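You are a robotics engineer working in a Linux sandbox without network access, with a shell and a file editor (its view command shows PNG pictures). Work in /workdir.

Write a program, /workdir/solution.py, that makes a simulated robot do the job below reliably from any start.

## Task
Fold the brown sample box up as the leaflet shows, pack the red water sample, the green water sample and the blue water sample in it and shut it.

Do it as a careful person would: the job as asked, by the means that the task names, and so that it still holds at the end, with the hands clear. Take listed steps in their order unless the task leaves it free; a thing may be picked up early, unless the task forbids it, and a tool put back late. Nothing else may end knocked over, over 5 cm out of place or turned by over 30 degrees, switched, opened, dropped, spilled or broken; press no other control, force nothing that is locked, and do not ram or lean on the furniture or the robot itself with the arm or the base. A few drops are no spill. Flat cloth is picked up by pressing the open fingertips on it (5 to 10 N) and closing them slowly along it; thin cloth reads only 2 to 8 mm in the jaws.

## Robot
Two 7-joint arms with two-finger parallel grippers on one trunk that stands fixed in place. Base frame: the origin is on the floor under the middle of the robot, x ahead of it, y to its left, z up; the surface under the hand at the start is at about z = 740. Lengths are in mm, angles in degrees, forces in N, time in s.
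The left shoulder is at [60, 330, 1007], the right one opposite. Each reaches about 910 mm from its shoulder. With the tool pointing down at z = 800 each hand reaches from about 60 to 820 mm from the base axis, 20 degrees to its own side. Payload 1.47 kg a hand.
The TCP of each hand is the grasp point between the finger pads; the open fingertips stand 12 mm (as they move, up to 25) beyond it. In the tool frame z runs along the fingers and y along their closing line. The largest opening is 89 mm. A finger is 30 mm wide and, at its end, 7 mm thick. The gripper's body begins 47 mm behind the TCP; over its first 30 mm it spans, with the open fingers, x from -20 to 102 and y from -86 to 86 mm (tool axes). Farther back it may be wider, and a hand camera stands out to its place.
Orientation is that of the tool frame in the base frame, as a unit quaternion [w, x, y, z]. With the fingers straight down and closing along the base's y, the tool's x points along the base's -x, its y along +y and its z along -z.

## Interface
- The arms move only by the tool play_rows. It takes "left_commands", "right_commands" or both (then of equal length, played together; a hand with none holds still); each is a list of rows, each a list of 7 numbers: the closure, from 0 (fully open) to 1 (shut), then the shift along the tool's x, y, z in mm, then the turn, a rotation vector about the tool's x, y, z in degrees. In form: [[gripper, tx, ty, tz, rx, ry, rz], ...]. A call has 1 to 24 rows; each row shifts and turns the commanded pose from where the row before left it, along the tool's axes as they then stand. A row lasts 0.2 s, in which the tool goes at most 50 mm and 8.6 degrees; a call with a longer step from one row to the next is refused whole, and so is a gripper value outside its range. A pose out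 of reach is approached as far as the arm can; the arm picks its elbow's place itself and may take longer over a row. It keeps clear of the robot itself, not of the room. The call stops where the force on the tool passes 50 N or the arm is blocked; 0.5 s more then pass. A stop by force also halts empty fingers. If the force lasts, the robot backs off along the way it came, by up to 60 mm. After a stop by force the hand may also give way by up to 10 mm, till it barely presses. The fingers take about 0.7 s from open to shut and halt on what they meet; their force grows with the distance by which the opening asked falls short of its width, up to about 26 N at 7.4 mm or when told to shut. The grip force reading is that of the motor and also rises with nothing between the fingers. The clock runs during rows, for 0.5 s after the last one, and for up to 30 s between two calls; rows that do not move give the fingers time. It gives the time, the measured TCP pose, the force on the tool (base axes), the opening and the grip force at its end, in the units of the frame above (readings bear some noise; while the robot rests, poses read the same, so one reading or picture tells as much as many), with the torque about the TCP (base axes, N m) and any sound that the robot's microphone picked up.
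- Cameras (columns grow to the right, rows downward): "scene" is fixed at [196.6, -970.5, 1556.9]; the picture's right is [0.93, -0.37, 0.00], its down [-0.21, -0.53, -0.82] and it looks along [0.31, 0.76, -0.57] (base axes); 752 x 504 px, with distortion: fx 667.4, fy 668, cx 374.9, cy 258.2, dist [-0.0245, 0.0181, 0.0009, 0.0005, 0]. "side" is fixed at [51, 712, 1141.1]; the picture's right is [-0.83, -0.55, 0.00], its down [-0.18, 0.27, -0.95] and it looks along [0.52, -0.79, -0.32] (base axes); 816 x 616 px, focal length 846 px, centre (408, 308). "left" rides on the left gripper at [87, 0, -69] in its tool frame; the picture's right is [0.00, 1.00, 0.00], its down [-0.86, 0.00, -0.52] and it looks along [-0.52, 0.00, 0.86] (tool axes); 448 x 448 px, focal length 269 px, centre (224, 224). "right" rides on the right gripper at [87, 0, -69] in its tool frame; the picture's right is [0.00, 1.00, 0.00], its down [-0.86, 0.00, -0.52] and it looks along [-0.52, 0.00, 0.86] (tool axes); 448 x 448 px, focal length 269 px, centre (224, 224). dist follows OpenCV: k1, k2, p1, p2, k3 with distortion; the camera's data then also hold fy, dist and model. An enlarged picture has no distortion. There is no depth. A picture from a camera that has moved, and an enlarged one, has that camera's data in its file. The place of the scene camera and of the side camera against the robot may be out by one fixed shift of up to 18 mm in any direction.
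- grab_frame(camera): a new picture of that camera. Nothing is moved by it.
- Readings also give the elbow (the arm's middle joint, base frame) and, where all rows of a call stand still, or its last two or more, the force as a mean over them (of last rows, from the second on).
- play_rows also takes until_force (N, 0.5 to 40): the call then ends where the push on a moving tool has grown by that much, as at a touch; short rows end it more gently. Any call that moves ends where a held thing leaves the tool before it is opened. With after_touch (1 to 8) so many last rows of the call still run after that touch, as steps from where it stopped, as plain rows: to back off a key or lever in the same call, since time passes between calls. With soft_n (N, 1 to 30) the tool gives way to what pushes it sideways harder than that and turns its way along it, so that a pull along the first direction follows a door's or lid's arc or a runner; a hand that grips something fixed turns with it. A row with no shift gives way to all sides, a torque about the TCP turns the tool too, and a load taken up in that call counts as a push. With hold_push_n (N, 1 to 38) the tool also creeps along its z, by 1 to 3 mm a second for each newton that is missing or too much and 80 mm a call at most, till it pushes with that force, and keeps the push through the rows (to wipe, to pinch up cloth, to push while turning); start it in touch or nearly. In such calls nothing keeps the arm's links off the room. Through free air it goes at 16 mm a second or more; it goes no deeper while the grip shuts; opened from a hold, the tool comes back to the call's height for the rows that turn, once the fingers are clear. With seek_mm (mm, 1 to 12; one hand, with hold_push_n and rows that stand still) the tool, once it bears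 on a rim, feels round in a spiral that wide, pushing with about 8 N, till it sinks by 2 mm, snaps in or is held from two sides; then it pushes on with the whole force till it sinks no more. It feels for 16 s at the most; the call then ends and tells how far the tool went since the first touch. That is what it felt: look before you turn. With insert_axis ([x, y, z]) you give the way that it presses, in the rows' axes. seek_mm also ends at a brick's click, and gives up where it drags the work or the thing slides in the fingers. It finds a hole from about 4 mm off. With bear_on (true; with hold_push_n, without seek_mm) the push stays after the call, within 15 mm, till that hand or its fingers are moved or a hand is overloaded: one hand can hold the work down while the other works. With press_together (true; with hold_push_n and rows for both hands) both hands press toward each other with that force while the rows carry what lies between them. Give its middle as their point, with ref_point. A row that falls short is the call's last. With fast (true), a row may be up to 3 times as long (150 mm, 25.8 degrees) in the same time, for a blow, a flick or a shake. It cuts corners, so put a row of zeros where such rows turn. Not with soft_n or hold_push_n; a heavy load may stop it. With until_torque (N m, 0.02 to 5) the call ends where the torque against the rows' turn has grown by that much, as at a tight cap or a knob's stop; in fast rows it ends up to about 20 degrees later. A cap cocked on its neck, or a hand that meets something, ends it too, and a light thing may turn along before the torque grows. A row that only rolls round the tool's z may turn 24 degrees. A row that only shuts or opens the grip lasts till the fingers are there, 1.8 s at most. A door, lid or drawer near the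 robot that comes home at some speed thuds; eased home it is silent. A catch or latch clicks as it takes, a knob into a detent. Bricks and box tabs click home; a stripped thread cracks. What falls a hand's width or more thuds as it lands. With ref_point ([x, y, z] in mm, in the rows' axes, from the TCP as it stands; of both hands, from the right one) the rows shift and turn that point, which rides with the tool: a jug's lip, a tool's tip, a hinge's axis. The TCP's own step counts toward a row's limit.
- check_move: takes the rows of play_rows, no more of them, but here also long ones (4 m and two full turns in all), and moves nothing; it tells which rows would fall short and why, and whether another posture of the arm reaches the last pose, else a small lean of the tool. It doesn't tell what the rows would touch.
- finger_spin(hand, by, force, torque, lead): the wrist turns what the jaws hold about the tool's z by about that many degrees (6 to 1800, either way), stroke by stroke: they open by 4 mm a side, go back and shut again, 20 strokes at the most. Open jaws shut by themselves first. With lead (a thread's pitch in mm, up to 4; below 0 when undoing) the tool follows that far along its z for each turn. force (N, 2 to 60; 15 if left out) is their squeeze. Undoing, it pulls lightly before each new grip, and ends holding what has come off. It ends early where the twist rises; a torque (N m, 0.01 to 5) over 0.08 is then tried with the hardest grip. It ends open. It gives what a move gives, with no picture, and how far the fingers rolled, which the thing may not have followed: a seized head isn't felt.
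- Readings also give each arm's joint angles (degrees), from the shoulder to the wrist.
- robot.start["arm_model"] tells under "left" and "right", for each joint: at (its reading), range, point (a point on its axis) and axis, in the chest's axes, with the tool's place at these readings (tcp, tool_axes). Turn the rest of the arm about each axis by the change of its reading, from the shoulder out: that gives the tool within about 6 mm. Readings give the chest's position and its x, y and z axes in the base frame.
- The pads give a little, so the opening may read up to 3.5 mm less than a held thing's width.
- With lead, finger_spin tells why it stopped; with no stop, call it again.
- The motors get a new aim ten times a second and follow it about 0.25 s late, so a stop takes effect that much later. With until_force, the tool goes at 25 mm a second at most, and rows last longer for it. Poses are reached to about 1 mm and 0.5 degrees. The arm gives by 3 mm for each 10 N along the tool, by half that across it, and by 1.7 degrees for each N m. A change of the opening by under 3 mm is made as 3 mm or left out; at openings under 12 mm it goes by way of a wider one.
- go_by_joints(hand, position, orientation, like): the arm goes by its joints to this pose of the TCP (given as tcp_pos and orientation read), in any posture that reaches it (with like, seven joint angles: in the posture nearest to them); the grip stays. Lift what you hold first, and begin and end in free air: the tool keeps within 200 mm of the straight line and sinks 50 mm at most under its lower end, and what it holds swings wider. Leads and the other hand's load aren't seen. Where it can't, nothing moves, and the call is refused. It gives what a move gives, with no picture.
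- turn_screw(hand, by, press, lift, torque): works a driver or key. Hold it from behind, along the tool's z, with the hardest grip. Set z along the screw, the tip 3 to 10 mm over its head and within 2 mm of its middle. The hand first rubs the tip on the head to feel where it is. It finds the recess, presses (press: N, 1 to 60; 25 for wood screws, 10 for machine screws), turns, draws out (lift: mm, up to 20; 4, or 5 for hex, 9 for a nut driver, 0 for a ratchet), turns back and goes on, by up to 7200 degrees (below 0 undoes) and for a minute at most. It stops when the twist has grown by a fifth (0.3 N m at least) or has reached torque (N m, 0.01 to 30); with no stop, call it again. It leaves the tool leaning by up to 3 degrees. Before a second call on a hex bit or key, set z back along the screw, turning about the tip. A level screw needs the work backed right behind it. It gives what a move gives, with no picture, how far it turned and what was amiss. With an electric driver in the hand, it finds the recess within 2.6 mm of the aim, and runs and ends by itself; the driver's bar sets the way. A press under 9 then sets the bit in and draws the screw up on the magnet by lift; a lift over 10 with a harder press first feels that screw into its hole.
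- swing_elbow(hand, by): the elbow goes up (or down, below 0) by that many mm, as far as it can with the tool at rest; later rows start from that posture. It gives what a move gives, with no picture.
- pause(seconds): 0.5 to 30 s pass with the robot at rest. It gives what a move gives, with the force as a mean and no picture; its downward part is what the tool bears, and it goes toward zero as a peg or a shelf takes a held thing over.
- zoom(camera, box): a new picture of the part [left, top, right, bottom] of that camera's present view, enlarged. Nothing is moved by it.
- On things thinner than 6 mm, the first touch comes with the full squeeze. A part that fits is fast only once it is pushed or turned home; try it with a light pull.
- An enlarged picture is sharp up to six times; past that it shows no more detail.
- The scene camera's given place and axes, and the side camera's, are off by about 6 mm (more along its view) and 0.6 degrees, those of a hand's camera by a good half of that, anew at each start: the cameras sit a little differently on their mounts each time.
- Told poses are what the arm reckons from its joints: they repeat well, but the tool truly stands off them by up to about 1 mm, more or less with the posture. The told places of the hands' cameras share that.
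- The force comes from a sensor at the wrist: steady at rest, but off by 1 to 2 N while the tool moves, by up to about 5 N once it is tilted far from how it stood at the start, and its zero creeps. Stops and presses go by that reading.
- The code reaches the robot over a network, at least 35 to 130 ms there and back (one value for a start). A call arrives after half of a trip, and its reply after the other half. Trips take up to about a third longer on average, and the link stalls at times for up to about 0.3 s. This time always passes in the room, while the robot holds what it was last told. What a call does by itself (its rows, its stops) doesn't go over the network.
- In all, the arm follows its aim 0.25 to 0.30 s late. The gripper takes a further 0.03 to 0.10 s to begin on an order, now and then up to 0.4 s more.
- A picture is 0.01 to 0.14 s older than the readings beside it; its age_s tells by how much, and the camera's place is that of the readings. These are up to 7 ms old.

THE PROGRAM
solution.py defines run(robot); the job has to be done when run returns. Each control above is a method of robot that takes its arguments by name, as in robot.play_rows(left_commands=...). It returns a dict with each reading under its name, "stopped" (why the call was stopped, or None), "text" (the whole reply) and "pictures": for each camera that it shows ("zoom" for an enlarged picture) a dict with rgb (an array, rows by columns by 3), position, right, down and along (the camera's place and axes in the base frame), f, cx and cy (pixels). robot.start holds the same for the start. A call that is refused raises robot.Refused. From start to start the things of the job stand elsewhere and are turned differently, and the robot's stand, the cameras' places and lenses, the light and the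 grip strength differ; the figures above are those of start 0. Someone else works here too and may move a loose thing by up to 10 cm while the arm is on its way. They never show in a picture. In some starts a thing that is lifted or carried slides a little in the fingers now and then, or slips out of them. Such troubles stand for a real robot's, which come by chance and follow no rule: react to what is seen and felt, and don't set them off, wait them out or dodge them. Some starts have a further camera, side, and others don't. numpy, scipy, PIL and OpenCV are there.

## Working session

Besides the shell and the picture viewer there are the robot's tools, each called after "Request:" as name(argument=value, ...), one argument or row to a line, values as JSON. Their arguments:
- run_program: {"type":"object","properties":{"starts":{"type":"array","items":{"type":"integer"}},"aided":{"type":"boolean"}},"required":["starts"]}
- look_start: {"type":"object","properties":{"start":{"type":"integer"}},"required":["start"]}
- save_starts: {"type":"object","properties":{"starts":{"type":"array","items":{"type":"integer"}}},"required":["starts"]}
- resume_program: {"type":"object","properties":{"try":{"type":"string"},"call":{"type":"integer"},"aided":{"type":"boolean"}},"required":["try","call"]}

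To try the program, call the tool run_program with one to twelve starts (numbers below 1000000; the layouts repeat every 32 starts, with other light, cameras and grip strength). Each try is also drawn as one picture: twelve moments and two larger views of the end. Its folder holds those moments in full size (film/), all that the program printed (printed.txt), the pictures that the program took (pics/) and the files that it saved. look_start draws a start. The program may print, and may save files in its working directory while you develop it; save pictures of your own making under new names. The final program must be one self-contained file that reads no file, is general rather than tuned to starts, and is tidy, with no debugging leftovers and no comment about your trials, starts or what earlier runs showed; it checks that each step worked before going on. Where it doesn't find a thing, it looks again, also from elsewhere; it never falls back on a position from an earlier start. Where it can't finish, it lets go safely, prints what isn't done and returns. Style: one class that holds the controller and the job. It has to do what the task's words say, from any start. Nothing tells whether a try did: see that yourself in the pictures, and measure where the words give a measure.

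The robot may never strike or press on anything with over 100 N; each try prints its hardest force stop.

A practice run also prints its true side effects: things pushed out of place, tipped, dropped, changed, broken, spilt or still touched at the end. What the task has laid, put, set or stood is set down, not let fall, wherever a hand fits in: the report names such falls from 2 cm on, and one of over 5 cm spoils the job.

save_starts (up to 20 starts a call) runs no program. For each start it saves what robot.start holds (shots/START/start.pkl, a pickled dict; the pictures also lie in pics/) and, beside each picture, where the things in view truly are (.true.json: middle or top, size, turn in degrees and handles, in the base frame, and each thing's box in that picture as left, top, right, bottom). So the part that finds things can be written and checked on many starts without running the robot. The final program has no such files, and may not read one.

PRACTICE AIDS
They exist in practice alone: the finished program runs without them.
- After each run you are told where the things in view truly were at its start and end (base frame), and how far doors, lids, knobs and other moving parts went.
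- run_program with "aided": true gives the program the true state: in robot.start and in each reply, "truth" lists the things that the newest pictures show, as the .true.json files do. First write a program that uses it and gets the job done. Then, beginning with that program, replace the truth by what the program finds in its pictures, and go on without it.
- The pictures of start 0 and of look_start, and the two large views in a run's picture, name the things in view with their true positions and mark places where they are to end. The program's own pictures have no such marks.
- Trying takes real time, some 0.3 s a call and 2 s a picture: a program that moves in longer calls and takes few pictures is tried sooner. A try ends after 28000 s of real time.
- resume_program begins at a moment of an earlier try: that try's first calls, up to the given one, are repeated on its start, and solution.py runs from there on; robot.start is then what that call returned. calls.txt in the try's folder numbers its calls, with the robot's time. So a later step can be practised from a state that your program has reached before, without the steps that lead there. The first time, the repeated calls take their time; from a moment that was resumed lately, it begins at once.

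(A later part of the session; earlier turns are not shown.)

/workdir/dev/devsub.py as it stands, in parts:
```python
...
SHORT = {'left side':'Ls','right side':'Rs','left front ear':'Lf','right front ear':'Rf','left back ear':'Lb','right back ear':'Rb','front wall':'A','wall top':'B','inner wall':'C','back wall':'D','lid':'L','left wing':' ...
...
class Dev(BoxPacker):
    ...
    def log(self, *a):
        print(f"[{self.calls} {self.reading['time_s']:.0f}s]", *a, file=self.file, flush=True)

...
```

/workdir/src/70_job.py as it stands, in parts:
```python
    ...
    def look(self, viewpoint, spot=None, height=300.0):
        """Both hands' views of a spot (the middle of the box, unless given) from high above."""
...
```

Request:
run_program(
  starts=[1,10,4,7,12,13,14,15],
  aided=true,
)

```text
start 1: the program ran to its end; ended at 818 s after 478 calls; force stops 1, the hardest at 50 N; side effects: none; picture: runs/055_start1/film.png
truly, at the start (base frame, mm): brown sample box middle [582.0, -13.0, 741.0], turned -136.0 degrees; red water sample middle [575.0, -259.0, 754.0], turned 62.0 degrees; brown sample box inside top [583.0, -15.0, 743.0], turned -136.0 degrees; green water sample middle [386.0, -76.0, 754.0], turned -108.0 degrees; blue water sample middle [616.0, 219.0, 754.0], turned 132.0 degrees; brown sample box right lid wing middle [635.0, -203.0, 741.0], turned to 0.0 degrees (shut 90.0, open 0.0); brown sample box right back ear middle [568.0, -148.0, 741.0], turned to 0.0 degrees (shut 90.0, open 0.0); brown sample box left front ear middle [594.0, 123.0, 741.0], turned to -0.0 degrees (shut 90.0, open 0.0); brown sample box inner wall middle [487.0, 86.0, 741.0], turned to 0.0 degrees (shut 90.0, open 0.0); brown sample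 box wall top middle [503.0, 68.0, 741.0], turned to -0.0 degrees (shut 90.0, open 0.0); brown sample box lid middle [701.0, -137.0, 741.0], turned to -0.0 degrees (shut 90.0, open 0.0); brown sample box front wall middle [521.0, 50.0, 741.0], turned to -0.0 degrees (shut 90.0, open 0.0); brown sample box lid flap middle [755.0, -193.0, 741.0], turned to 0.0 degrees (shut 90.0, open 0.0); brown sample box right side middle [508.0, -85.0, 741.0], turned to 0.0 degrees (shut 90.0, open 0.0); brown sample box back wall middle [643.0, -77.0, 741.0], turned to -0.0 degrees (shut 90.0, open 0.0); brown sample box left side middle [656.0, 58.0, 741.0], turned to 0.0 degrees (shut 90.0, open 0.0)
truly, at the end (base frame, mm): brown sample box middle [587.0, 60.0, 741.0], turned 150.0 degrees; red water sample middle [619.0, 22.0, 757.0], turned -120.0 degrees; brown sample box inside top [586.0, 59.0, 743.0], turned 150.0 degrees; green water sample middle [588.0, 57.0, 757.0], turned 60.0 degrees; blue water sample middle [546.0, 77.0, 757.0], turned -120.0 degrees
truly, parts that move: brown sample box right lid wing turns from 90 (shut) to 0 (open) degrees: 0 at the start, 0 to 159.7 on the way, 89.9 at the end; brown sample box right back ear turns from 90 (shut) to 0 (open) degrees: 0 at the start, -49.3 to 160.6 on the way, 89.8 at the end; brown sample box left front ear turns from 90 (shut) to 0 (open) degrees: -0 at the start, -27.9 to 157.7 on the way, 89.6 at the end; brown sample box inner wall turns from 90 (shut) to 0 (open) degrees: 0 at the start, 0 to 149 on the way, 100.7 at the end; brown sample box wall top turns from 90 (shut) to 0 (open) degrees: -0 at the start, -0 to 80.8 on the way, 78.2 at the end; brown sample box lid turns from 90 (shut) to 0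 (open) degrees: -0 at the start, -0.4 to 95.7 on the way, 95.7 at the end; brown sample box front wall turns from 90 (shut) to 0 (open) degrees: -0 at the start, -0.1 to 92.2 on the way, 89.5 at the end; brown sample box lid flap turns from 90 (shut) to 0 (open) degrees: 0 at the start, 0 to 101.6 on the way, 83.8 at the end
While trying to fold the back wall: the right hand is blocked.
The box is folded, packed and shut.

start 10: the program ran to its end; ended at 733 s after 423 calls; force stops 0; side effects: none; picture: runs/055_start10/film.png
truly, at the start (base frame, mm): brown sample box middle [628.0, -108.0, 741.0], turned 37.0 degrees; red water sample middle [353.0, -118.0, 754.0], turned -3.0 degrees; brown sample box inside top [627.0, -107.0, 743.0], turned 37.0 degrees; green water sample middle [470.0, -232.0, 754.0], turned -81.0 degrees; blue water sample middle [793.0, 43.0, 754.0], turned 132.0 degrees; brown sample box lid flap middle [479.0, 92.0, 741.0], turned to 0.0 degrees (shut 90.0, open 0.0); brown sample box lid middle [526.0, 29.0, 741.0], turned to -0.0 degrees (shut 90.0, open 0.0); brown sample box left lid wing middle [450.0, -24.0, 741.0], turned to 0.0 degrees (shut 90.0, open 0.0); brown sample box right lid wing middle [599.0, 87.0, 741.0], turned to 0.0 degrees (shut 90.0, open 0.0); brown sample box left side middle [545.0, -170.0, 741.0], turned to 0.0 degrees (shut 90.0, open 0.0); brown sample box left back ear middle [493.0, -99.0, 741.0], turned to 0.0 degrees (shut 90.0, open 0.0); brown sample box back wall middle [575.0, -37.0, 741.0], turned to -0.0 degrees (shut 90.0, open 0.0); brown sample box left front ear middle [599.0, -242.0, 741.0], turned to -0.0 degrees (shut 90.0, open 0.0); brown sample box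 right back ear middle [658.0, 23.0, 741.0], turned to 0.0 degrees (shut 90.0, open 0.0); brown sample box front wall middle [681.0, -179.0, 741.0], turned to -0.0 degrees (shut 90.0, open 0.0); brown sample box right side middle [711.0, -47.0, 741.0], turned to 0.0 degrees (shut 90.0, open 0.0)
truly, at the end (base frame, mm): brown sample box middle [593.0, -123.0, 741.0], turned 0.0 degrees; red water sample middle [546.0, -122.0, 757.0], turned 91.0 degrees; brown sample box inside top [593.0, -121.0, 743.0], turned 0.0 degrees; green water sample middle [590.0, -121.0, 757.0], turned 93.0 degrees; blue water sample middle [638.0, -116.0, 757.0], turned 90.0 degrees; brown sample box left front ear middle [539.0, -186.0, 763.0], turned to 89.5 degrees (shut 90.0, open 0.0); brown sample box wall top middle [593.0, -186.0, 785.0], turned to 81.6 degrees (shut 90.0, open 0.0); brown sample box left side middle [511.0, -123.0, 763.0], turned to 89.6 degrees (shut 90.0, open 0.0); brown sample box left lid wing middle [516.0, -118.0, 766.0], turned to 89.6 degrees (shut 90.0, open 0.0); brown sample box front wall middle [593.0, -190.0, 763.0], turned to 89.4 degrees (shut 90.0, open 0.0); brown sample box inner wall middle [593.0, -183.0, 764.0], turned to 97.5 degrees (shut 90.0, open 0.0); brown sample box lid flap middle [593.0, -178.0, 762.0], turned to 84.2 degrees (shut 90.0, open 0.0)
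truly, parts that move: brown sample box lid flap turns from 90 (shut) to 0 (open) degrees: 0 at the start, 0 to 101.8 on the way, 84.2 at the end; brown sample box lid turns from 90 (shut) to 0 (open) degrees: -0 at the start, -0.3 to 95.1 on the way, 95.1 at the end; brown sample box left lid wing turns from 90 (shut) to 0 (open) degrees: 0 at the start, 0 to 159.4 on the way, 89.6 at the end; brown sample box right lid wing turns from 90 (shut) to 0 (open) degrees: 0 at the start, 0 to 161.6 on the way, 95.4 at the end; brown sample box left side turns from 90 (shut) to 0 (open) degrees: 0 at the start, 0 to 152.4 on the way, 89.6 at the end; brown sample box left back ear turns from 90 (shut) to 0 (open) degrees: 0 at the start, -51.8 to 159.3 on the way, 89.6 at the end; brown sample box back wall turns from 90 (shut) to 0 (open) degrees: -0 at the start, -0.8 to 90.6 on the way, 87.2 at the end; brown sample box left front ear turns from 90 (shut) to 0 (open) degrees: -0 at the start, -51.8 to 162.7 on the way, 89.5 at the end
The box is folded, packed and shut.

start 4: the program ran to its end; ended at 338 s after 159 calls; force stops 0; side effects: none; picture: runs/055_start4/film.png
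truly, at the start (base frame, mm): brown sample box middle [615.0, 80.0, 741.0], turned -142.0 degrees; red water sample middle [669.0, -204.0, 754.0], turned -5.0 degrees; brown sample box inside top [616.0, 78.0, 743.0], turned -142.0 degrees; green water sample middle [430.0, 25.0, 754.0], turned -92.0 degrees; blue water sample middle [716.0, 217.0, 754.0], turned 115.0 degrees; brown sample box inner wall middle [529.0, 187.0, 741.0], turned to 0.0 degrees (shut 90.0, open 0.0); brown sample box wall top middle [544.0, 168.0, 741.0], turned to -0.0 degrees (shut 90.0, open 0.0); brown sample box right front ear middle [478.0, 86.0, 741.0], turned to -0.0 degrees (shut 90.0, open 0.0); brown sample box front wall middle [560.0, 149.0, 741.0], turned to -0.0 degrees (shut 90.0, open 0.0); brown sample box right side middle [534.0, 15.0, 741.0], turned to 0.0 degrees (shut 90.0, open 0.0); brown sample box right back ear middle [589.0, -53.0, 741.0], turned to 0.0 degrees (shut 90.0, open 0.0); brown sample box left front ear middle [639.0, 215.0, 741.0], turned to -0.0 degrees (shut 90.0, open 0.0); brown sample box right lid wing middle [650.0, -114.0, 741.0], turned to 0.0 degrees (shut 90.0, open 0.0); brown sample box left side middle [696.0, 144.0, 741.0], turned to 0.0 degrees (shut 90.0, open 0.0)
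truly, at the end (base frame, mm): brown sample box middle [559.0, 92.0, 742.0], turned -180.0 degrees; red water sample middle [727.0, 396.0, 754.0], turned 90.0 degrees; brown sample box inside top [559.0, 90.0, 743.0], turned -180.0 degrees; green water sample middle [430.0, 25.0, 754.0], turned -92.0 degrees; blue water sample middle [693.0, 297.0, 754.0], turned 0.0 degrees; brown sample box right front ear middle [469.0, 180.0, 763.0], turned to -15.2 degrees (shut 90.0, open 0.0); brown sample box inner wall middle [558.0, 229.0, 742.0], turned to -0.0 degrees (shut 90.0, open 0.0); brown sample box wall top middle [558.0, 205.0, 742.0], turned to -0.0 degrees (shut 90.0, open 0.0); brown sample box right side middle [477.0, 91.0, 763.0], turned to 87.7 degrees (shut 90.0, open 0.0); brown sample box front wall middle [558.0, 180.0, 742.0], turned to 0.2 degrees (shut 90.0, open 0.0)
truly, parts that move: brown sample box inner wall turns from 90 (shut) to 0 (open) degrees: 0 at the start, 0 to 0 on the way, -0 at the end; brown sample box wall top turns from 90 (shut) to 0 (open) degrees: -0 at the start, -0 to -0 on the way, -0 at the end; brown sample box right front ear turns from 90 (shut) to 0 (open) degrees: -0 at the start, -31.8 to -0 on the way, -15.2 at the end; brown sample box front wall turns from 90 (shut) to 0 (open) degrees: -0 at the start, -0 to 0.2 on the way, 0.2 at the end; brown sample box right side turns from 90 (shut) to 0 (open) degrees: 0 at the start, 0 to 147.4 on the way, 87.7 at the end; brown sample box right back ear turns from 90 (shut) to 0 (open) degrees: 0 at the start, -31.7 to 0.1 on the way, -15.1 at the end; brown sample box left front ear turns from 90 (shut) to 0 (open) degrees: -0 at the start, -27.3 to -0 on the way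, -12.3 at the end; brown sample box right lid wing turns from 90 (shut) to 0 (open) degrees: 0 at the start, 0 to 0.1 on the way, 0.1 at the end
While trying to slide the box: the green sample cannot be laid aside.
While trying to fold the right back ear: the green sample cannot be laid aside.
While trying to fold the right back ear: the green sample cannot be laid aside.
While trying to fold the right back ear: the green sample cannot be laid aside.
While trying to fold the right back ear: the green sample cannot be laid aside.
Stopped: could not fold the right back ear. Not done: folding the right back ear, folding the left front ear, folding the right front ear, folding the inner wall, folding the front wall, folding the wall top, folding the left wing, folding the right wing, folding the flap, folding the back wall, folding the lid, packing the red sample, packing the green sample, packing the blue sample.

start 7: the program ran to its end; ended at 719 s after 427 calls; force stops 0; side effects: none; picture: runs/055_start7/film.png
truly, at the start (base frame, mm): brown sample box middle [523.0, -67.0, 741.0], turned -142.0 degrees; red water sample middle [402.0, -214.0, 754.0], turned -57.0 degrees; brown sample box inside top [524.0, -69.0, 743.0], turned -142.0 degrees; green water sample middle [558.0, -336.0, 754.0], turned 154.0 degrees; blue water sample middle [753.0, 150.0, 754.0], turned 128.0 degrees; brown sample box inner wall middle [438.0, 41.0, 741.0], turned to 0.0 degrees (shut 90.0, open 0.0); brown sample box wall top middle [453.0, 21.0, 741.0], turned to -0.0 degrees (shut 90.0, open 0.0); brown sample box left front ear middle [548.0, 67.0, 741.0], turned to -0.0 degrees (shut 90.0, open 0.0); brown sample box front wall middle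 [468.0, 2.0, 741.0], turned to -0.0 degrees (shut 90.0, open 0.0); brown sample box right back ear middle [496.0, -200.0, 741.0], turned to 0.0 degrees (shut 90.0, open 0.0); brown sample box right lid wing middle [558.0, -262.0, 741.0], turned to 0.0 degrees (shut 90.0, open 0.0); brown sample box right front ear middle [386.0, -60.0, 741.0], turned to -0.0 degrees (shut 90.0, open 0.0); brown sample box right side middle [442.0, -131.0, 741.0], turned to 0.0 degrees (shut 90.0, open 0.0); brown sample box left side middle [604.0, -4.0, 741.0], turned to 0.0 degrees (shut 90.0, open 0.0); brown sample box back wall middle [578.0, -137.0, 741.0], turned to -0.0 degrees (shut 90.0, open 0.0); brown sample box lid middle [629.0, -202.0, 741.0], turned to -0.0 degrees (shut 90.0, open 0.0)
truly, at the end (base frame, mm): brown sample box middle [470.0, -64.0, 741.0], turned -30.0 degrees; red water sample middle [433.0, -37.0, 757.0], turned 61.0 degrees; brown sample box inside top [471.0, -63.0, 743.0], turned -30.0 degrees; green water sample middle [469.0, -59.0, 757.0], turned 60.0 degrees; blue water sample middle [512.0, -83.0, 757.0], turned -120.0 degrees; brown sample box wall top middle [439.0, -120.0, 785.0], turned to 84.6 degrees (shut 90.0, open 0.0); brown sample box front wall middle [437.0, -122.0, 763.0], turned to 89.3 degrees (shut 90.0, open 0.0); brown sample box right front ear middle [486.0, -146.0, 763.0], turned to 89.5 degrees (shut 90.0, open 0.0); brown sample box inner wall middle [441.0, -116.0, 764.0], turned to 94.4 degrees (shut 90.0, open 0.0); brown sample box left front ear middle [391.0, -93.0, 763.0], turned to 89.5 degrees (shut 90.0, open 0.0); brown sample box lid flap middle [443.0, -112.0, 763.0], turned to 84.8 degrees (shut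 90.0, open 0.0)
truly, parts that move: brown sample box inner wall turns from 90 (shut) to 0 (open) degrees: 0 at the start, 0 to 145.1 on the way, 94.4 at the end; brown sample box wall top turns from 90 (shut) to 0 (open) degrees: -0 at the start, -0 to 86.3 on the way, 84.6 at the end; brown sample box left front ear turns from 90 (shut) to 0 (open) degrees: -0 at the start, -26.7 to 170.7 on the way, 89.5 at the end; brown sample box front wall turns from 90 (shut) to 0 (open) degrees: -0 at the start, -0.1 to 91.9 on the way, 89.3 at the end; brown sample box right back ear turns from 90 (shut) to 0 (open) degrees: 0 at the start, -53.8 to 156.1 on the way, 89.3 at the end; brown sample box right lid wing turns from 90 (shut) to 0 (open) degrees: 0 at the start, 0 to 157.6 on the way, 89.9 at the end; brown sample box right front ear turns from 90 (shut) to 0 (open) degrees: -0 at the start, -53.9 to 161.7 on the way, 89.5 at the end; brown sample box right side turns from 90 (shut) to 0 (open) degrees: 0 at the start, 0 to 153.1 on the way, 89.7 at the end
The box is folded, packed and shut.

start 12: the program ran to its end; ended at 736 s after 426 calls; force stops 0; side effects: none; picture: runs/055_start12/film.png
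truly, at the start (base frame, mm): brown sample box middle [543.0, 27.0, 741.0], turned -161.0 degrees; red water sample middle [411.0, -145.0, 754.0], turned -16.0 degrees; brown sample box inside top [543.0, 26.0, 743.0], turned -161.0 degrees; green water sample middle [459.0, -259.0, 754.0], turned 128.0 degrees; blue water sample middle [768.0, 43.0, 754.0], turned -104.0 degrees; brown sample box inner wall middle [497.0, 157.0, 741.0], turned to 0.0 degrees (shut 90.0, open 0.0); brown sample box wall top middle [505.0, 134.0, 741.0], turned to -0.0 degrees (shut 90.0, open 0.0); brown sample box right front ear middle [416.0, 79.0, 741.0], turned to -0.0 degrees (shut 90.0, open 0.0); brown sample box front wall middle [514.0, 111.0, 741.0], turned to -0.0 degrees (shut 90.0, open 0.0); brown sample box right lid wing middle [512.0, -167.0, 741.0], turned to 0.0 degrees (shut 90.0, open 0.0); brown sample box lid flap middle [625.0, -208.0, 741.0], turned to 0.0 degrees (shut 90.0, open 0.0); brown sample box right side middle [445.0, -7.0, 741.0], turned to 0.0 degrees (shut 90.0, open 0.0); brown sample box lid middle [599.0, -134.0, 741.0], turned to -0.0 degrees (shut 90.0, open 0.0); brown sample box left front ear middle [610.0, 147.0, 741.0], turned to -0.0 degrees (shut 90.0, open 0.0); brown sample box right back ear middle [474.0, -89.0, 741.0], turned to 0.0 degrees (shut 90.0, open 0.0); brown sample box left side middle [640.0, 61.0, 741.0], turned to 0.0 degrees (shut 90.0, open 0.0)
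truly, at the end (base frame, mm): brown sample box middle [581.0, 65.0, 741.0], turned 150.0 degrees; red water sample middle [621.0, 40.0, 757.0], turned -119.0 degrees; brown sample box inside top [581.0, 64.0, 743.0], turned 150.0 degrees; green water sample middle [581.0, 63.0, 757.0], turned -120.0 degrees; blue water sample middle [541.0, 85.0, 757.0], turned -119.0 degrees; brown sample box right side middle [511.0, 106.0, 763.0], turned to 89.6 degrees (shut 90.0, open 0.0); brown sample box right lid wing middle [512.0, 99.0, 766.0], turned to 90.1 degrees (shut 90.0, open 0.0); brown sample box right front ear middle [566.0, 147.0, 763.0], turned to 89.6 degrees (shut 90.0, open 0.0)
truly, parts that move: brown sample box inner wall turns from 90 (shut) to 0 (open) degrees: 0 at the start, 0 to 148.6 on the way, 100.4 at the end; brown sample box wall top turns from 90 (shut) to 0 (open) degrees: -0 at the start, -0 to 80.8 on the way, 78.5 at the end; brown sample box right front ear turns from 90 (shut) to 0 (open) degrees: -0 at the start, -49.8 to 164.9 on the way, 89.6 at the end; brown sample box front wall turns from 90 (shut) to 0 (open) degrees: -0 at the start, -0.2 to 91.8 on the way, 89.5 at the end; brown sample box right lid wing turns from 90 (shut) to 0 (open) degrees: 0 at the start, 0 to 157.6 on the way, 90.1 at the end; brown sample box lid flap turns from 90 (shut) to 0 (open) degrees: 0 at the start, 0 to 105.5 on the way, 84.6 at the end; brown sample box right side turns from 90 (shut) to 0 (open) degrees: 0 at the start, 0 to 151.9 on the way, 89.6 at the end; brown sample box lid turns from 90 (shut) to 0 (open) degrees: -0 at the start, -0.3 to 95 on the way, 95 at the end
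The box is folded, packed and shut.

start 13: the program ran to its end; ended at 448 s after 256 calls; force stops 0; side effects: none; picture: runs/055_start13/film.png
truly, at the start (base frame, mm): brown sample box middle [519.0, -51.0, 741.0], turned -146.0 degrees; red water sample middle [371.0, -173.0, 754.0], turned -65.0 degrees; brown sample box inside top [520.0, -52.0, 743.0], turned -146.0 degrees; green water sample middle [306.0, -104.0, 754.0], turned 60.0 degrees; blue water sample middle [696.0, 22.0, 754.0], turned 1.0 degrees; brown sample box inner wall middle [442.0, 63.0, 741.0], turned to -0.0 degrees (shut 90.0, open 0.0); brown sample box wall top middle [456.0, 43.0, 741.0], turned to -0.0 degrees (shut 90.0, open 0.0); brown sample box front wall middle [470.0, 22.0, 741.0], turned to -0.0 degrees (shut 90.0, open 0.0); brown sample box left front ear middle [554.0, 82.0, 741.0], turned to -0.0 degrees (shut 90.0, open 0.0); brown sample box right front ear middle [383.0, -34.0, 741.0], turned to -0.0 degrees (shut 90.0, open 0.0); brown sample box left side middle [605.0, 7.0, 741.0], turned to 0.0 degrees (shut 90.0, open 0.0); brown sample box right lid wing middle [540.0, -247.0, 741.0], turned to 0.0 degrees (shut 90.0, open 0.0); brown sample box right side middle [434.0, -109.0, 741.0], turned to 0.0 degrees (shut 90.0, open 0.0); brown sample box lid flap middle [659.0, -258.0, 741.0], turned to 0.0 degrees (shut 90.0, open 0.0); brown sample box right back ear middle [483.0, -181.0, 741.0], turned to 0.0 degrees (shut 90.0, open 0.0); brown sample box lid middle [615.0, -193.0, 741.0], turned to -0.0 degrees (shut 90.0, open 0.0)
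truly, at the end (base frame, mm): brown sample box middle [421.0, -126.0, 742.0], turned -88.0 degrees; red water sample middle [568.0, -377.0, 754.0], turned 0.0 degrees; brown sample box inside top [422.0, -126.0, 743.0], turned -88.0 degrees; green water sample middle [633.0, 135.0, 754.0], turned 1.0 degrees; blue water sample middle [696.0, 22.0, 754.0], turned 1.0 degrees; brown sample box right front ear middle [359.0, -183.0, 763.0], turned to 89.5 degrees (shut 90.0, open 0.0); brown sample box right side middle [423.0, -208.0, 763.0], turned to 89.1 degrees (shut 90.0, open 0.0); brown sample box wall top middle [357.0, -128.0, 785.0], turned to 87.3 degrees (shut 90.0, open 0.0); brown sample box front wall middle [354.0, -128.0, 763.0], turned to 89.3 degrees (shut 90.0, open 0.0); brown sample box inner wall middle [361.0, -128.0, 764.0], turned to 91.7 degrees (shut 90.0, open 0.0); brown sample box right back ear middle [486.0, -182.0, 763.0], turned to 88.2 degrees (shut 90.0, open 0.0); brown sample box left front ear middle [356.0, -74.0, 763.0], turned to 89.5 degrees (shut 90.0, open 0.0); brown sample box back wall middle [509.0, -124.0, 742.0], turned to -0.2 degrees (shut 90.0, open 0.0); brown sample box right lid wing middle [597.0, -214.0, 742.0], turned to 0.2 degrees (shut 90.0, open 0.0)
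truly, parts that move: brown sample box inner wall turns from 90 (shut) to 0 (open) degrees: -0 at the start, -0 to 142.6 on the way, 91.7 at the end; brown sample box wall top turns from 90 (shut) to 0 (open) degrees: -0 at the start, -0.1 to 88.3 on the way, 87.3 at the end; brown sample box front wall turns from 90 (shut) to 0 (open) degrees: -0 at the start, -0.2 to 90.7 on the way, 89.3 at the end; brown sample box left front ear turns from 90 (shut) to 0 (open) degrees: -0 at the start, -27.9 to 164.5 on the way, 89.5 at the end; brown sample box right front ear turns from 90 (shut) to 0 (open) degrees: -0 at the start, -65.6 to 159.4 on the way, 89.5 at the end; brown sample box left side turns from 90 (shut) to 0 (open) degrees: 0 at the start, 0 to 146.4 on the way, 89.1 at the end; brown sample box right lid wing turns from 90 (shut) to 0 (open) degrees: 0 at the start, 0 to 0.2 on the way, 0.2 at the end; brown sample box right side turns from 90 (shut) to 0 (open) degrees: 0 at the start, 0 to 156.6 on the way, 89.1 at the end
While trying to fold the left front ear: a hand does not get to its place.
Stopped: a hand does not get to its place. Not done: folding the wall top, folding the left wing, folding the right wing, folding the flap, folding the back wall, folding the lid, packing the red sample, packing the green sample, packing the blue sample.

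start 14: the program ran to its end; ended at 399 s after 152 calls; force stops 0; side effects: none; picture: runs/055_start14/film.png
truly, at the start (base frame, mm): brown sample box middle [572.0, 9.0, 741.0], turned -131.0 degrees; red water sample middle [447.0, -160.0, 754.0], turned -77.0 degrees; brown sample box inside top [573.0, 7.0, 743.0], turned -131.0 degrees; green water sample middle [583.0, -257.0, 754.0], turned 167.0 degrees; blue water sample middle [669.0, 179.0, 754.0], turned 86.0 degrees; brown sample box inner wall middle [468.0, 99.0, 741.0], turned to -0.0 degrees (shut 90.0, open 0.0); brown sample box wall top middle [486.0, 83.0, 741.0], turned to -0.0 degrees (shut 90.0, open 0.0); brown sample box front wall middle [505.0, 67.0, 741.0], turned to -0.0 degrees (shut 90.0, open 0.0); brown sample box left front ear middle [571.0, 146.0, 741.0], turned to -0.0 degrees (shut 90.0, open 0.0); brown sample box right front ear middle [436.0, -10.0, 741.0], turned to -0.0 degrees (shut 90.0, open 0.0); brown sample box left side middle [639.0, 86.0, 741.0], turned to 0.0 degrees (shut 90.0, open 0.0); brown sample box right side middle [504.0, -69.0, 741.0], turned to 0.0 degrees (shut 90.0, open 0.0); brown sample box right back ear middle [570.0, -127.0, 741.0], turned to 0.0 degrees (shut 90.0, open 0.0); brown sample box right lid wing middle [641.0, -176.0, 741.0], turned to 0.0 degrees (shut 90.0, open 0.0); brown sample box back wall middle [638.0, -50.0, 741.0], turned to -0.0 degrees (shut 90.0, open 0.0); brown sample box left back ear middle [705.0, 28.0, 741.0], turned to 0.0 degrees (shut 90.0, open 0.0)
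truly, at the end (base frame, mm): brown sample box middle [577.0, 9.0, 742.0], turned -131.0 degrees; red water sample middle [697.0, 264.0, 754.0], turned 0.0 degrees; brown sample box inside top [578.0, 8.0, 743.0], turned -131.0 degrees; green water sample middle [697.0, 169.0, 754.0], turned 90.0 degrees; blue water sample middle [377.0, -89.0, 754.0], turned 0.0 degrees; brown sample box inner wall middle [473.0, 100.0, 742.0], turned to -0.0 degrees (shut 90.0, open 0.0)
truly, parts that move: brown sample box inner wall turns from 90 (shut) to 0 (open) degrees: -0 at the start, -0 to -0 on the way, -0 at the end; brown sample box wall top turns from 90 (shut) to 0 (open) degrees: -0 at the start, -0 to -0 on the way, -0 at the end; brown sample box front wall turns from 90 (shut) to 0 (open) degrees: -0 at the start, -0 to -0 on the way, 0 at the end; brown sample box left front ear turns from 90 (shut) to 0 (open) degrees: -0 at the start, -26.3 to -0 on the way, -11.8 at the end; brown sample box right front ear turns from 90 (shut) to 0 (open) degrees: -0 at the start, -57.1 to -0 on the way, -30.7 at the end; brown sample box left side turns from 90 (shut) to 0 (open) degrees: 0 at the start, 0 to 145.4 on the way, 86.4 at the end; brown sample box right side turns from 90 (shut) to 0 (open) degrees: 0 at the start, 0 to 153.9 on the way, 91.8 at the end; brown sample box right back ear turns from 90 (shut) to 0 (open) degrees: 0 at the start, -57 to 0.1 on the way, -30.7 at the end
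While trying to slide the box: the green sample cannot be laid aside.
While trying to fold the left back ear: the blue sample cannot be laid aside.
While trying to fold the left back ear: the blue sample cannot be laid aside.
While trying to fold the left back ear: the blue sample cannot be laid aside.
While trying to fold the left back ear: the blue sample cannot be laid aside.
Stopped: could not fold the left back ear. Not done: folding the left back ear, folding the right back ear, folding the left front ear, folding the right front ear, folding the inner wall, folding the front wall, folding the wall top, folding the left wing, folding the right wing, folding the flap, folding the back wall, folding the lid, packing the red sample, packing the green sample, packing the blue sample.

start 15: the program ran to its end; ended at 719 s after 418 calls; force stops 0; side effects: none; picture: runs/055_start15/film.png
truly, at the start (base frame, mm): brown sample box middle [498.0, -52.0, 741.0], turned -89.0 degrees; red water sample middle [441.0, -239.0, 754.0], turned -17.0 degrees; brown sample box inside top [500.0, -52.0, 743.0], turned -89.0 degrees; green water sample middle [597.0, -241.0, 754.0], turned 60.0 degrees; blue water sample middle [617.0, 221.0, 754.0], turned -66.0 degrees; brown sample box left side middle [497.0, 51.0, 741.0], turned to 0.0 degrees (shut 90.0, open 0.0); brown sample box left front ear middle [407.0, 50.0, 741.0], turned to -0.0 degrees (shut 90.0, open 0.0); brown sample box left back ear middle [585.0, 52.0, 741.0], turned to 0.0 degrees (shut 90.0, open 0.0); brown sample box right front ear middle [409.0, -156.0, 741.0], turned to -0.0 degrees (shut 90.0, open 0.0); brown sample box front wall middle [410.0, -53.0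, 741.0], turned to -0.0 degrees (shut 90.0, open 0.0); brown sample box back wall middle [587.0, -51.0, 741.0], turned to -0.0 degrees (shut 90.0, open 0.0); brown sample box left lid wing middle [671.0, 43.0, 741.0], turned to 0.0 degrees (shut 90.0, open 0.0); brown sample box wall top middle [385.0, -53.0, 741.0], turned to -0.0 degrees (shut 90.0, open 0.0); brown sample box right side middle [499.0, -155.0, 741.0], turned to 0.0 degrees (shut 90.0, open 0.0); brown sample box inner wall middle [361.0, -53.0, 741.0], turned to -0.0 degrees (shut 90.0, open 0.0); brown sample box lid middle [670.0, -50.0, 741.0], turned to -0.0 degrees (shut 90.0, open 0.0)
truly, at the end (base frame, mm): brown sample box middle [581.0, 91.0, 741.0], turned 151.0 degrees; red water sample middle [620.0, 63.0, 757.0], turned -118.0 degrees; brown sample box inside top [581.0, 90.0, 743.0], turned 151.0 degrees; green water sample middle [580.0, 87.0, 757.0], turned -120.0 degrees; blue water sample middle [539.0, 106.0, 757.0], turned -119.0 degrees; brown sample box right side middle [510.0, 131.0, 763.0], turned to 89.5 degrees (shut 90.0, open 0.0); brown sample box right lid wing middle [512.0, 124.0, 766.0], turned to 90.1 degrees (shut 90.0, open 0.0); brown sample box right front ear middle [564.0, 173.0, 763.0], turned to 89.5 degrees (shut 90.0, open 0.0)
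truly, parts that move: brown sample box left side turns from 90 (shut) to 0 (open) degrees: 0 at the start, 0 to 154 on the way, 89.5 at the end; brown sample box left front ear turns from 90 (shut) to 0 (open) degrees: -0 at the start, -57.2 to 161 on the way, 89.5 at the end; brown sample box left back ear turns from 90 (shut) to 0 (open) degrees: 0 at the start, -57.2 to 159.1 on the way, 89.7 at the end; brown sample box right front ear turns from 90 (shut) to 0 (open) degrees: -0 at the start, -47.1 to 166 on the way, 89.5 at the end; brown sample box front wall turns from 90 (shut) to 0 (open) degrees: -0 at the start, -0.2 to 91.8 on the way, 89.4 at the end; brown sample box back wall turns from 90 (shut) to 0 (open) degrees: -0 at the start, -0.6 to 90.6 on the way, 87.3 at the end; brown sample box left lid wing turns from 90 (shut) to 0 (open) degrees: 0 at the start, 0 to 160 on the way, 94.1 at the end; brown sample box wall top turns from 90 (shut) to 0 (open) degrees: -0 at the start, -0 to 84 on the way, 82.6 at the end
The box is folded, packed and shut.
```

```bash
cd /workdir
cat > sum.sh <<'E'
#!/bin/bash
# sum.sh RUN: unusual lines
grep -E "TROUBLE|STOP|SHORT|VISION|UNTWIST|CRASH|check[2-9]|check1 0\.[0-2]|## (carry|drag)|END" runs/$1/log.txt | grep -v "held thing" | sed -E 's/ true .*//; s/^\[([0-9]+) [0-9]+s\] #+ */\1 /; s/array//g; s/np.float64//g; s/  +/ /g; s/out of reach, approached as far as the arm can//; s/\(1 is at the shoulder\)//' | cut -c1-${W:-100} | tr '\n' ';'; echo
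E
chmod +x sum.sh; for s in 1 10 4 7 12 13 14 15; do echo "== $s: $(./sum.sh 055_start$s)"; done
```

```text
== 1: 5 UNTWIST [ 30.1 -4.1 -13. 103.6 -1.1 80.4 -142.6] [-109.7 12. 124.8 106. -9.8 81.1 -142.5] [ 30.1 -;41 drag [ 583.8 -13.6 -135.9] -> [ 560. 60. -210.] ['green', 'blue'];41 carry green (([387.2, -80.8]), (-107.0)) -> (([696., 296.]), 0);53 carry blue (([615.2, 217.9]), (133.0)) -> (([ 632., -344.]), 0);143 drag [ 570. 60.1 -210.2] -> [ 560. 60. -210.] [];342 check1 0.29 at [574.5 48.9] -210.9 F=81 err [-4.9 -8.3] 0.5 VISION-OFF;342 carry red (([ 574.8, -259.5]), (62.0)) -> (([611. , 22.3]), (-120.91255945891726));360 carry green (([686.7, 296.2]), (26.0)) -> (([577.4, 52.7]), (-120.86461485750749));378 carry blue (([ 632.4, -344.5]), (0.0)) -> (([538.7, 75.7]), (-120.89773394922304));395 check1 0.28 at [574.3 47.6] 149.1 err [-5.1 -9.6] 0.5 VISION-OFF;401 check1 0.27 at [573.9 47.5] 149.1 err [-5.5 -9.7] 0.5 VISION-OFF;402 hover at [573.9 47.5] 149.1 err [-5.5 -9.7] 0.4 VISION-OFF;407 SHORT right hand : row 12 (row 12: joint 1 at its end ; short by 12.0 mm and 5.0 degrees);411 STOP stopped in row 13 (right hand): the force on the tool passed its limit at 50 N (the reading;411 TROUBLE the right hand is blocked;423 UNTWIST [16.4 18.5 2.3 78.8 -0.8 82.7 38.6] [ 157.3 -25.3 -126.9 79.4 -19.9 85.1 49.4] [16.3 18.;427 check3 0.37 at [583.1 56.9] 149.4 D=8 L=10 err [ 0. -0.5] 0.1 ;478 END [];
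== 10: 33 drag [ 631.4 -108. 36.4] -> [ 560. -120. 60.] ['red', 'green'];33 carry red (([ 350.6, -117.5]), (-4.0)) -> (([664., 168.]), 0);44 carry green (([ 469.5, -236.5]), (-83.0)) -> (([696., 264.]), 0);285 drag [ 587.9 -130. 53.6] -> [ 590. -120. -0.] [];319 carry red (([663.8, 166.3]), (0.0)) -> (([ 546.8, -115.7]), (89.99594298748208));337 carry green (([693.7, 265. ]), (0.0)) -> (([ 591.7, -115.5]), (90.01689629877676));355 carry blue (([792.4, 43.2]), (131.0)) -> (([ 636.9, -115.3]), (90.0768036337451));423 END [];
== 4: 10 carry blue (([718.6, 214.4]), (114.0)) -> (([696., 296.]), 0);45 drag [ 617.7 80.6 -141.6] -> [ 560. 60. -210.] ['red', 'green'];45 carry red (([ 666.9, -203.3]), (-6.0)) -> (([728., 392.]), 0);60 TROUBLE the green sample cannot be laid aside;83 drag [ 622.3 80. -141.6] -> [ 560. 90. -180.] [];117 TROUBLE the green sample cannot be laid aside;126 check3 0.40 at [558.8 90.4] -179.7 Rb=-16 err [ 0.2 -1.2] -0.1 ;126 TROUBLE the green sample cannot be laid aside;135 check3 0.39 at [558.6 90.2] -179.7 Rb=-16 err [ 0. -1.4] -0.1 ;135 TROUBLE the green sample cannot be laid aside;144 check3 0.39 at [558.8 90.4] -179.8 Rb=-16 err [ 0.2 -1.2] -0.2 ;144 TROUBLE the green sample cannot be laid aside;155 check3 0.40 at [558.8 90.2] -179.7 Rb=-15 err [ 0.2 -1.4] -0.1 ;159 END ['right back ear', 'left front ear', 'right front ear', 'inner wall', 'front wall', 'wall to;
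== 7: 36 drag [ 524.8 -67.4 -141.7] -> [470. -60. -60.] ['red'];36 carry red (([ 401.3, -214.1]), (-58.0)) -> (([664., 232.]), 0);88 UNTWIST [ 12.7 36.5 31.5 55.6 162.2 -92.1 -52. ] [ -9. -11. 15.5 113.7 3.2 77. 95.3] [-16.8 -46.8;282 drag [484.2 -71.7 -58.9] -> [470. -60. -30.] [];319 carry red (([664.9, 230.5]), (0.0)) -> (([434.3, -33.7]), (60.049439801757714));336 carry green (([ 561.3, -339.4]), (157.0)) -> (([473.3, -55.8]), (60.00680357967994));356 carry blue (([754. , 150.1]), (129.0)) -> (([512. , -78.3]), (60.03689750523573));427 END [];
== 12: 32 drag [ 544.9 28.8 -160.6] -> [ 560. 60. -210.] ['red'];32 carry red (([ 409.5, -144.7]), (-19.0)) -> (([ 568., -312.]), 0);113 drag [ 575.1 55.4 -211.6] -> [ 560. 60. -210.] [];314 carry red (([ 569.3, -311. ]), (0.0)) -> (([614.9, 37.2]), (239.58529402083138));332 carry green (([ 459.7, -259.1]), (127.0)) -> (([576.3, 60.4]), (239.5889840163659));347 carry blue (([769.3, 46.5]), (-103.0)) -> (([537.1, 82.8]), (239.63514484370023));347 carry blue (([769.3, 46.5]), (-103.0)) -> (([696., 328.]), 0);360 carry blue (([696., 328.]), 0) -> (([537.1, 82.8]), (239.63514484370023));421 UNTWIST [ 9.8 1. 4.7 101.2 -0.1 77.5 104.7] [ 128.6 -11.6 -103.2 98.2 -11.7 79.2 117.3] [ 9.8 0.;426 END [];
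== 13: 34 drag [ 521. -50.7 -146. ] -> [ 410. -120. -90.] ['red', 'green'];34 carry red (([ 369.7, -171.8]), (-66.0)) -> (([ 568., -376.]), 0);47 carry green (([ 303.2, -104.7]), (62.0)) -> (([632., 136.]), 0);124 TROUBLE a hand does not get to its place;137 check3 0.38 at [ 413.1 -125.2] -89.1 Lf=-13 err [0.2 0.2] 0.3 ;249 SHORT left hand : row 7 (row 7: joint 6, 7 at its end ; short by 22.0 mm and 14.0 degrees);251 SHORT left hand : row 1 (row 1: joint 6, 7 at its end ; short by 23.0 mm and 14.0 degrees);253 SHORT left hand : row 1 (row 1: joint 6, 7 at its end ; short by 23.0 mm and 14.0 degrees);256 END ['wall top', 'left wing', 'right wing', 'flap', 'back wall', 'lid'];
== 14: 10 carry red (([ 447.4, -159.9]), (-77.0)) -> (([376., -88.]), 0);45 drag [ 573.4 8.2 -131.2] -> [ 560. -30. -240.] ['red', 'green', 'blue'];45 carry red (([374.7, -89.9]), (2.0)) -> (([696., 264.]), 0);59 TROUBLE the green sample cannot be laid aside;59 carry blue (([669.3, 176.4]), (86.0)) -> (([376., -88.]), 0);95 drag [ 576.2 7.9 -131. ] -> [ 530. 0. -210.] ['green', 'blue'];95 carry green (([ 582.8, -257.3]), (167.0)) -> (([696., 168.]), 0);108 TROUBLE the blue sample cannot be laid aside;117 check3 0.44 at [576.5 8.2] -131.0 Lb=-12 err [-0. -1.2] -0.0 ;117 drag [ 576.5 8.2 -131. ] -> [ 530. 0. -210.] ['blue'];117 TROUBLE the blue sample cannot be laid aside;127 check3 0.44 at [576.4 8.3] -131.0 Lb=-12 err [-0.1 -1.1] -0.1 ;127 drag [ 576.4 8.3 -131. ] -> [ 530. 0. -210.] ['blue'];127 TROUBLE the blue sample cannot be laid aside;138 check3 0.44 at [576.7 8.4] -131.0 Lb=-12 err [ 0.1 -1. ] -0.0 ;138 drag [ 576.7 8.4 -131. ] -> [ 530. 0. -210.] ['blue'];138 TROUBLE the blue sample cannot be laid aside;148 check3 0.44 at [576.6 8.3] -131.0 Lb=-12 err [-0. -1.1] -0.1 ;152 END ['left back ear',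 'right back ear', 'left front ear', 'right front ear', 'inner wall', 'fron;
== 15: 32 drag [501.9 -53.3 -89.6] -> [ 560. 60. -210.] ['green', 'blue'];32 carry green (([ 597.5, -242.6]), (60.0)) -> (([440., 264.]), 0);44 carry blue (([615.1, 221.6]), (-65.0)) -> (([600., 328.]), 0);123 drag [ 566.5 60.5 -209.4] -> [ 560. 90. -210.] [];322 carry red (([ 441.5, -240.7]), (-17.0)) -> (([614. , 62.9]), (-119.85535009278072));337 carry green (([438. , 262.9]), (-180.0)) -> (([575. , 85.3]), (-119.89275344340729));354 carry blue (([603.9, 333. ]), (-180.0)) -> (([535.6, 107.4]), (-119.82416782263067));418 END [];
```

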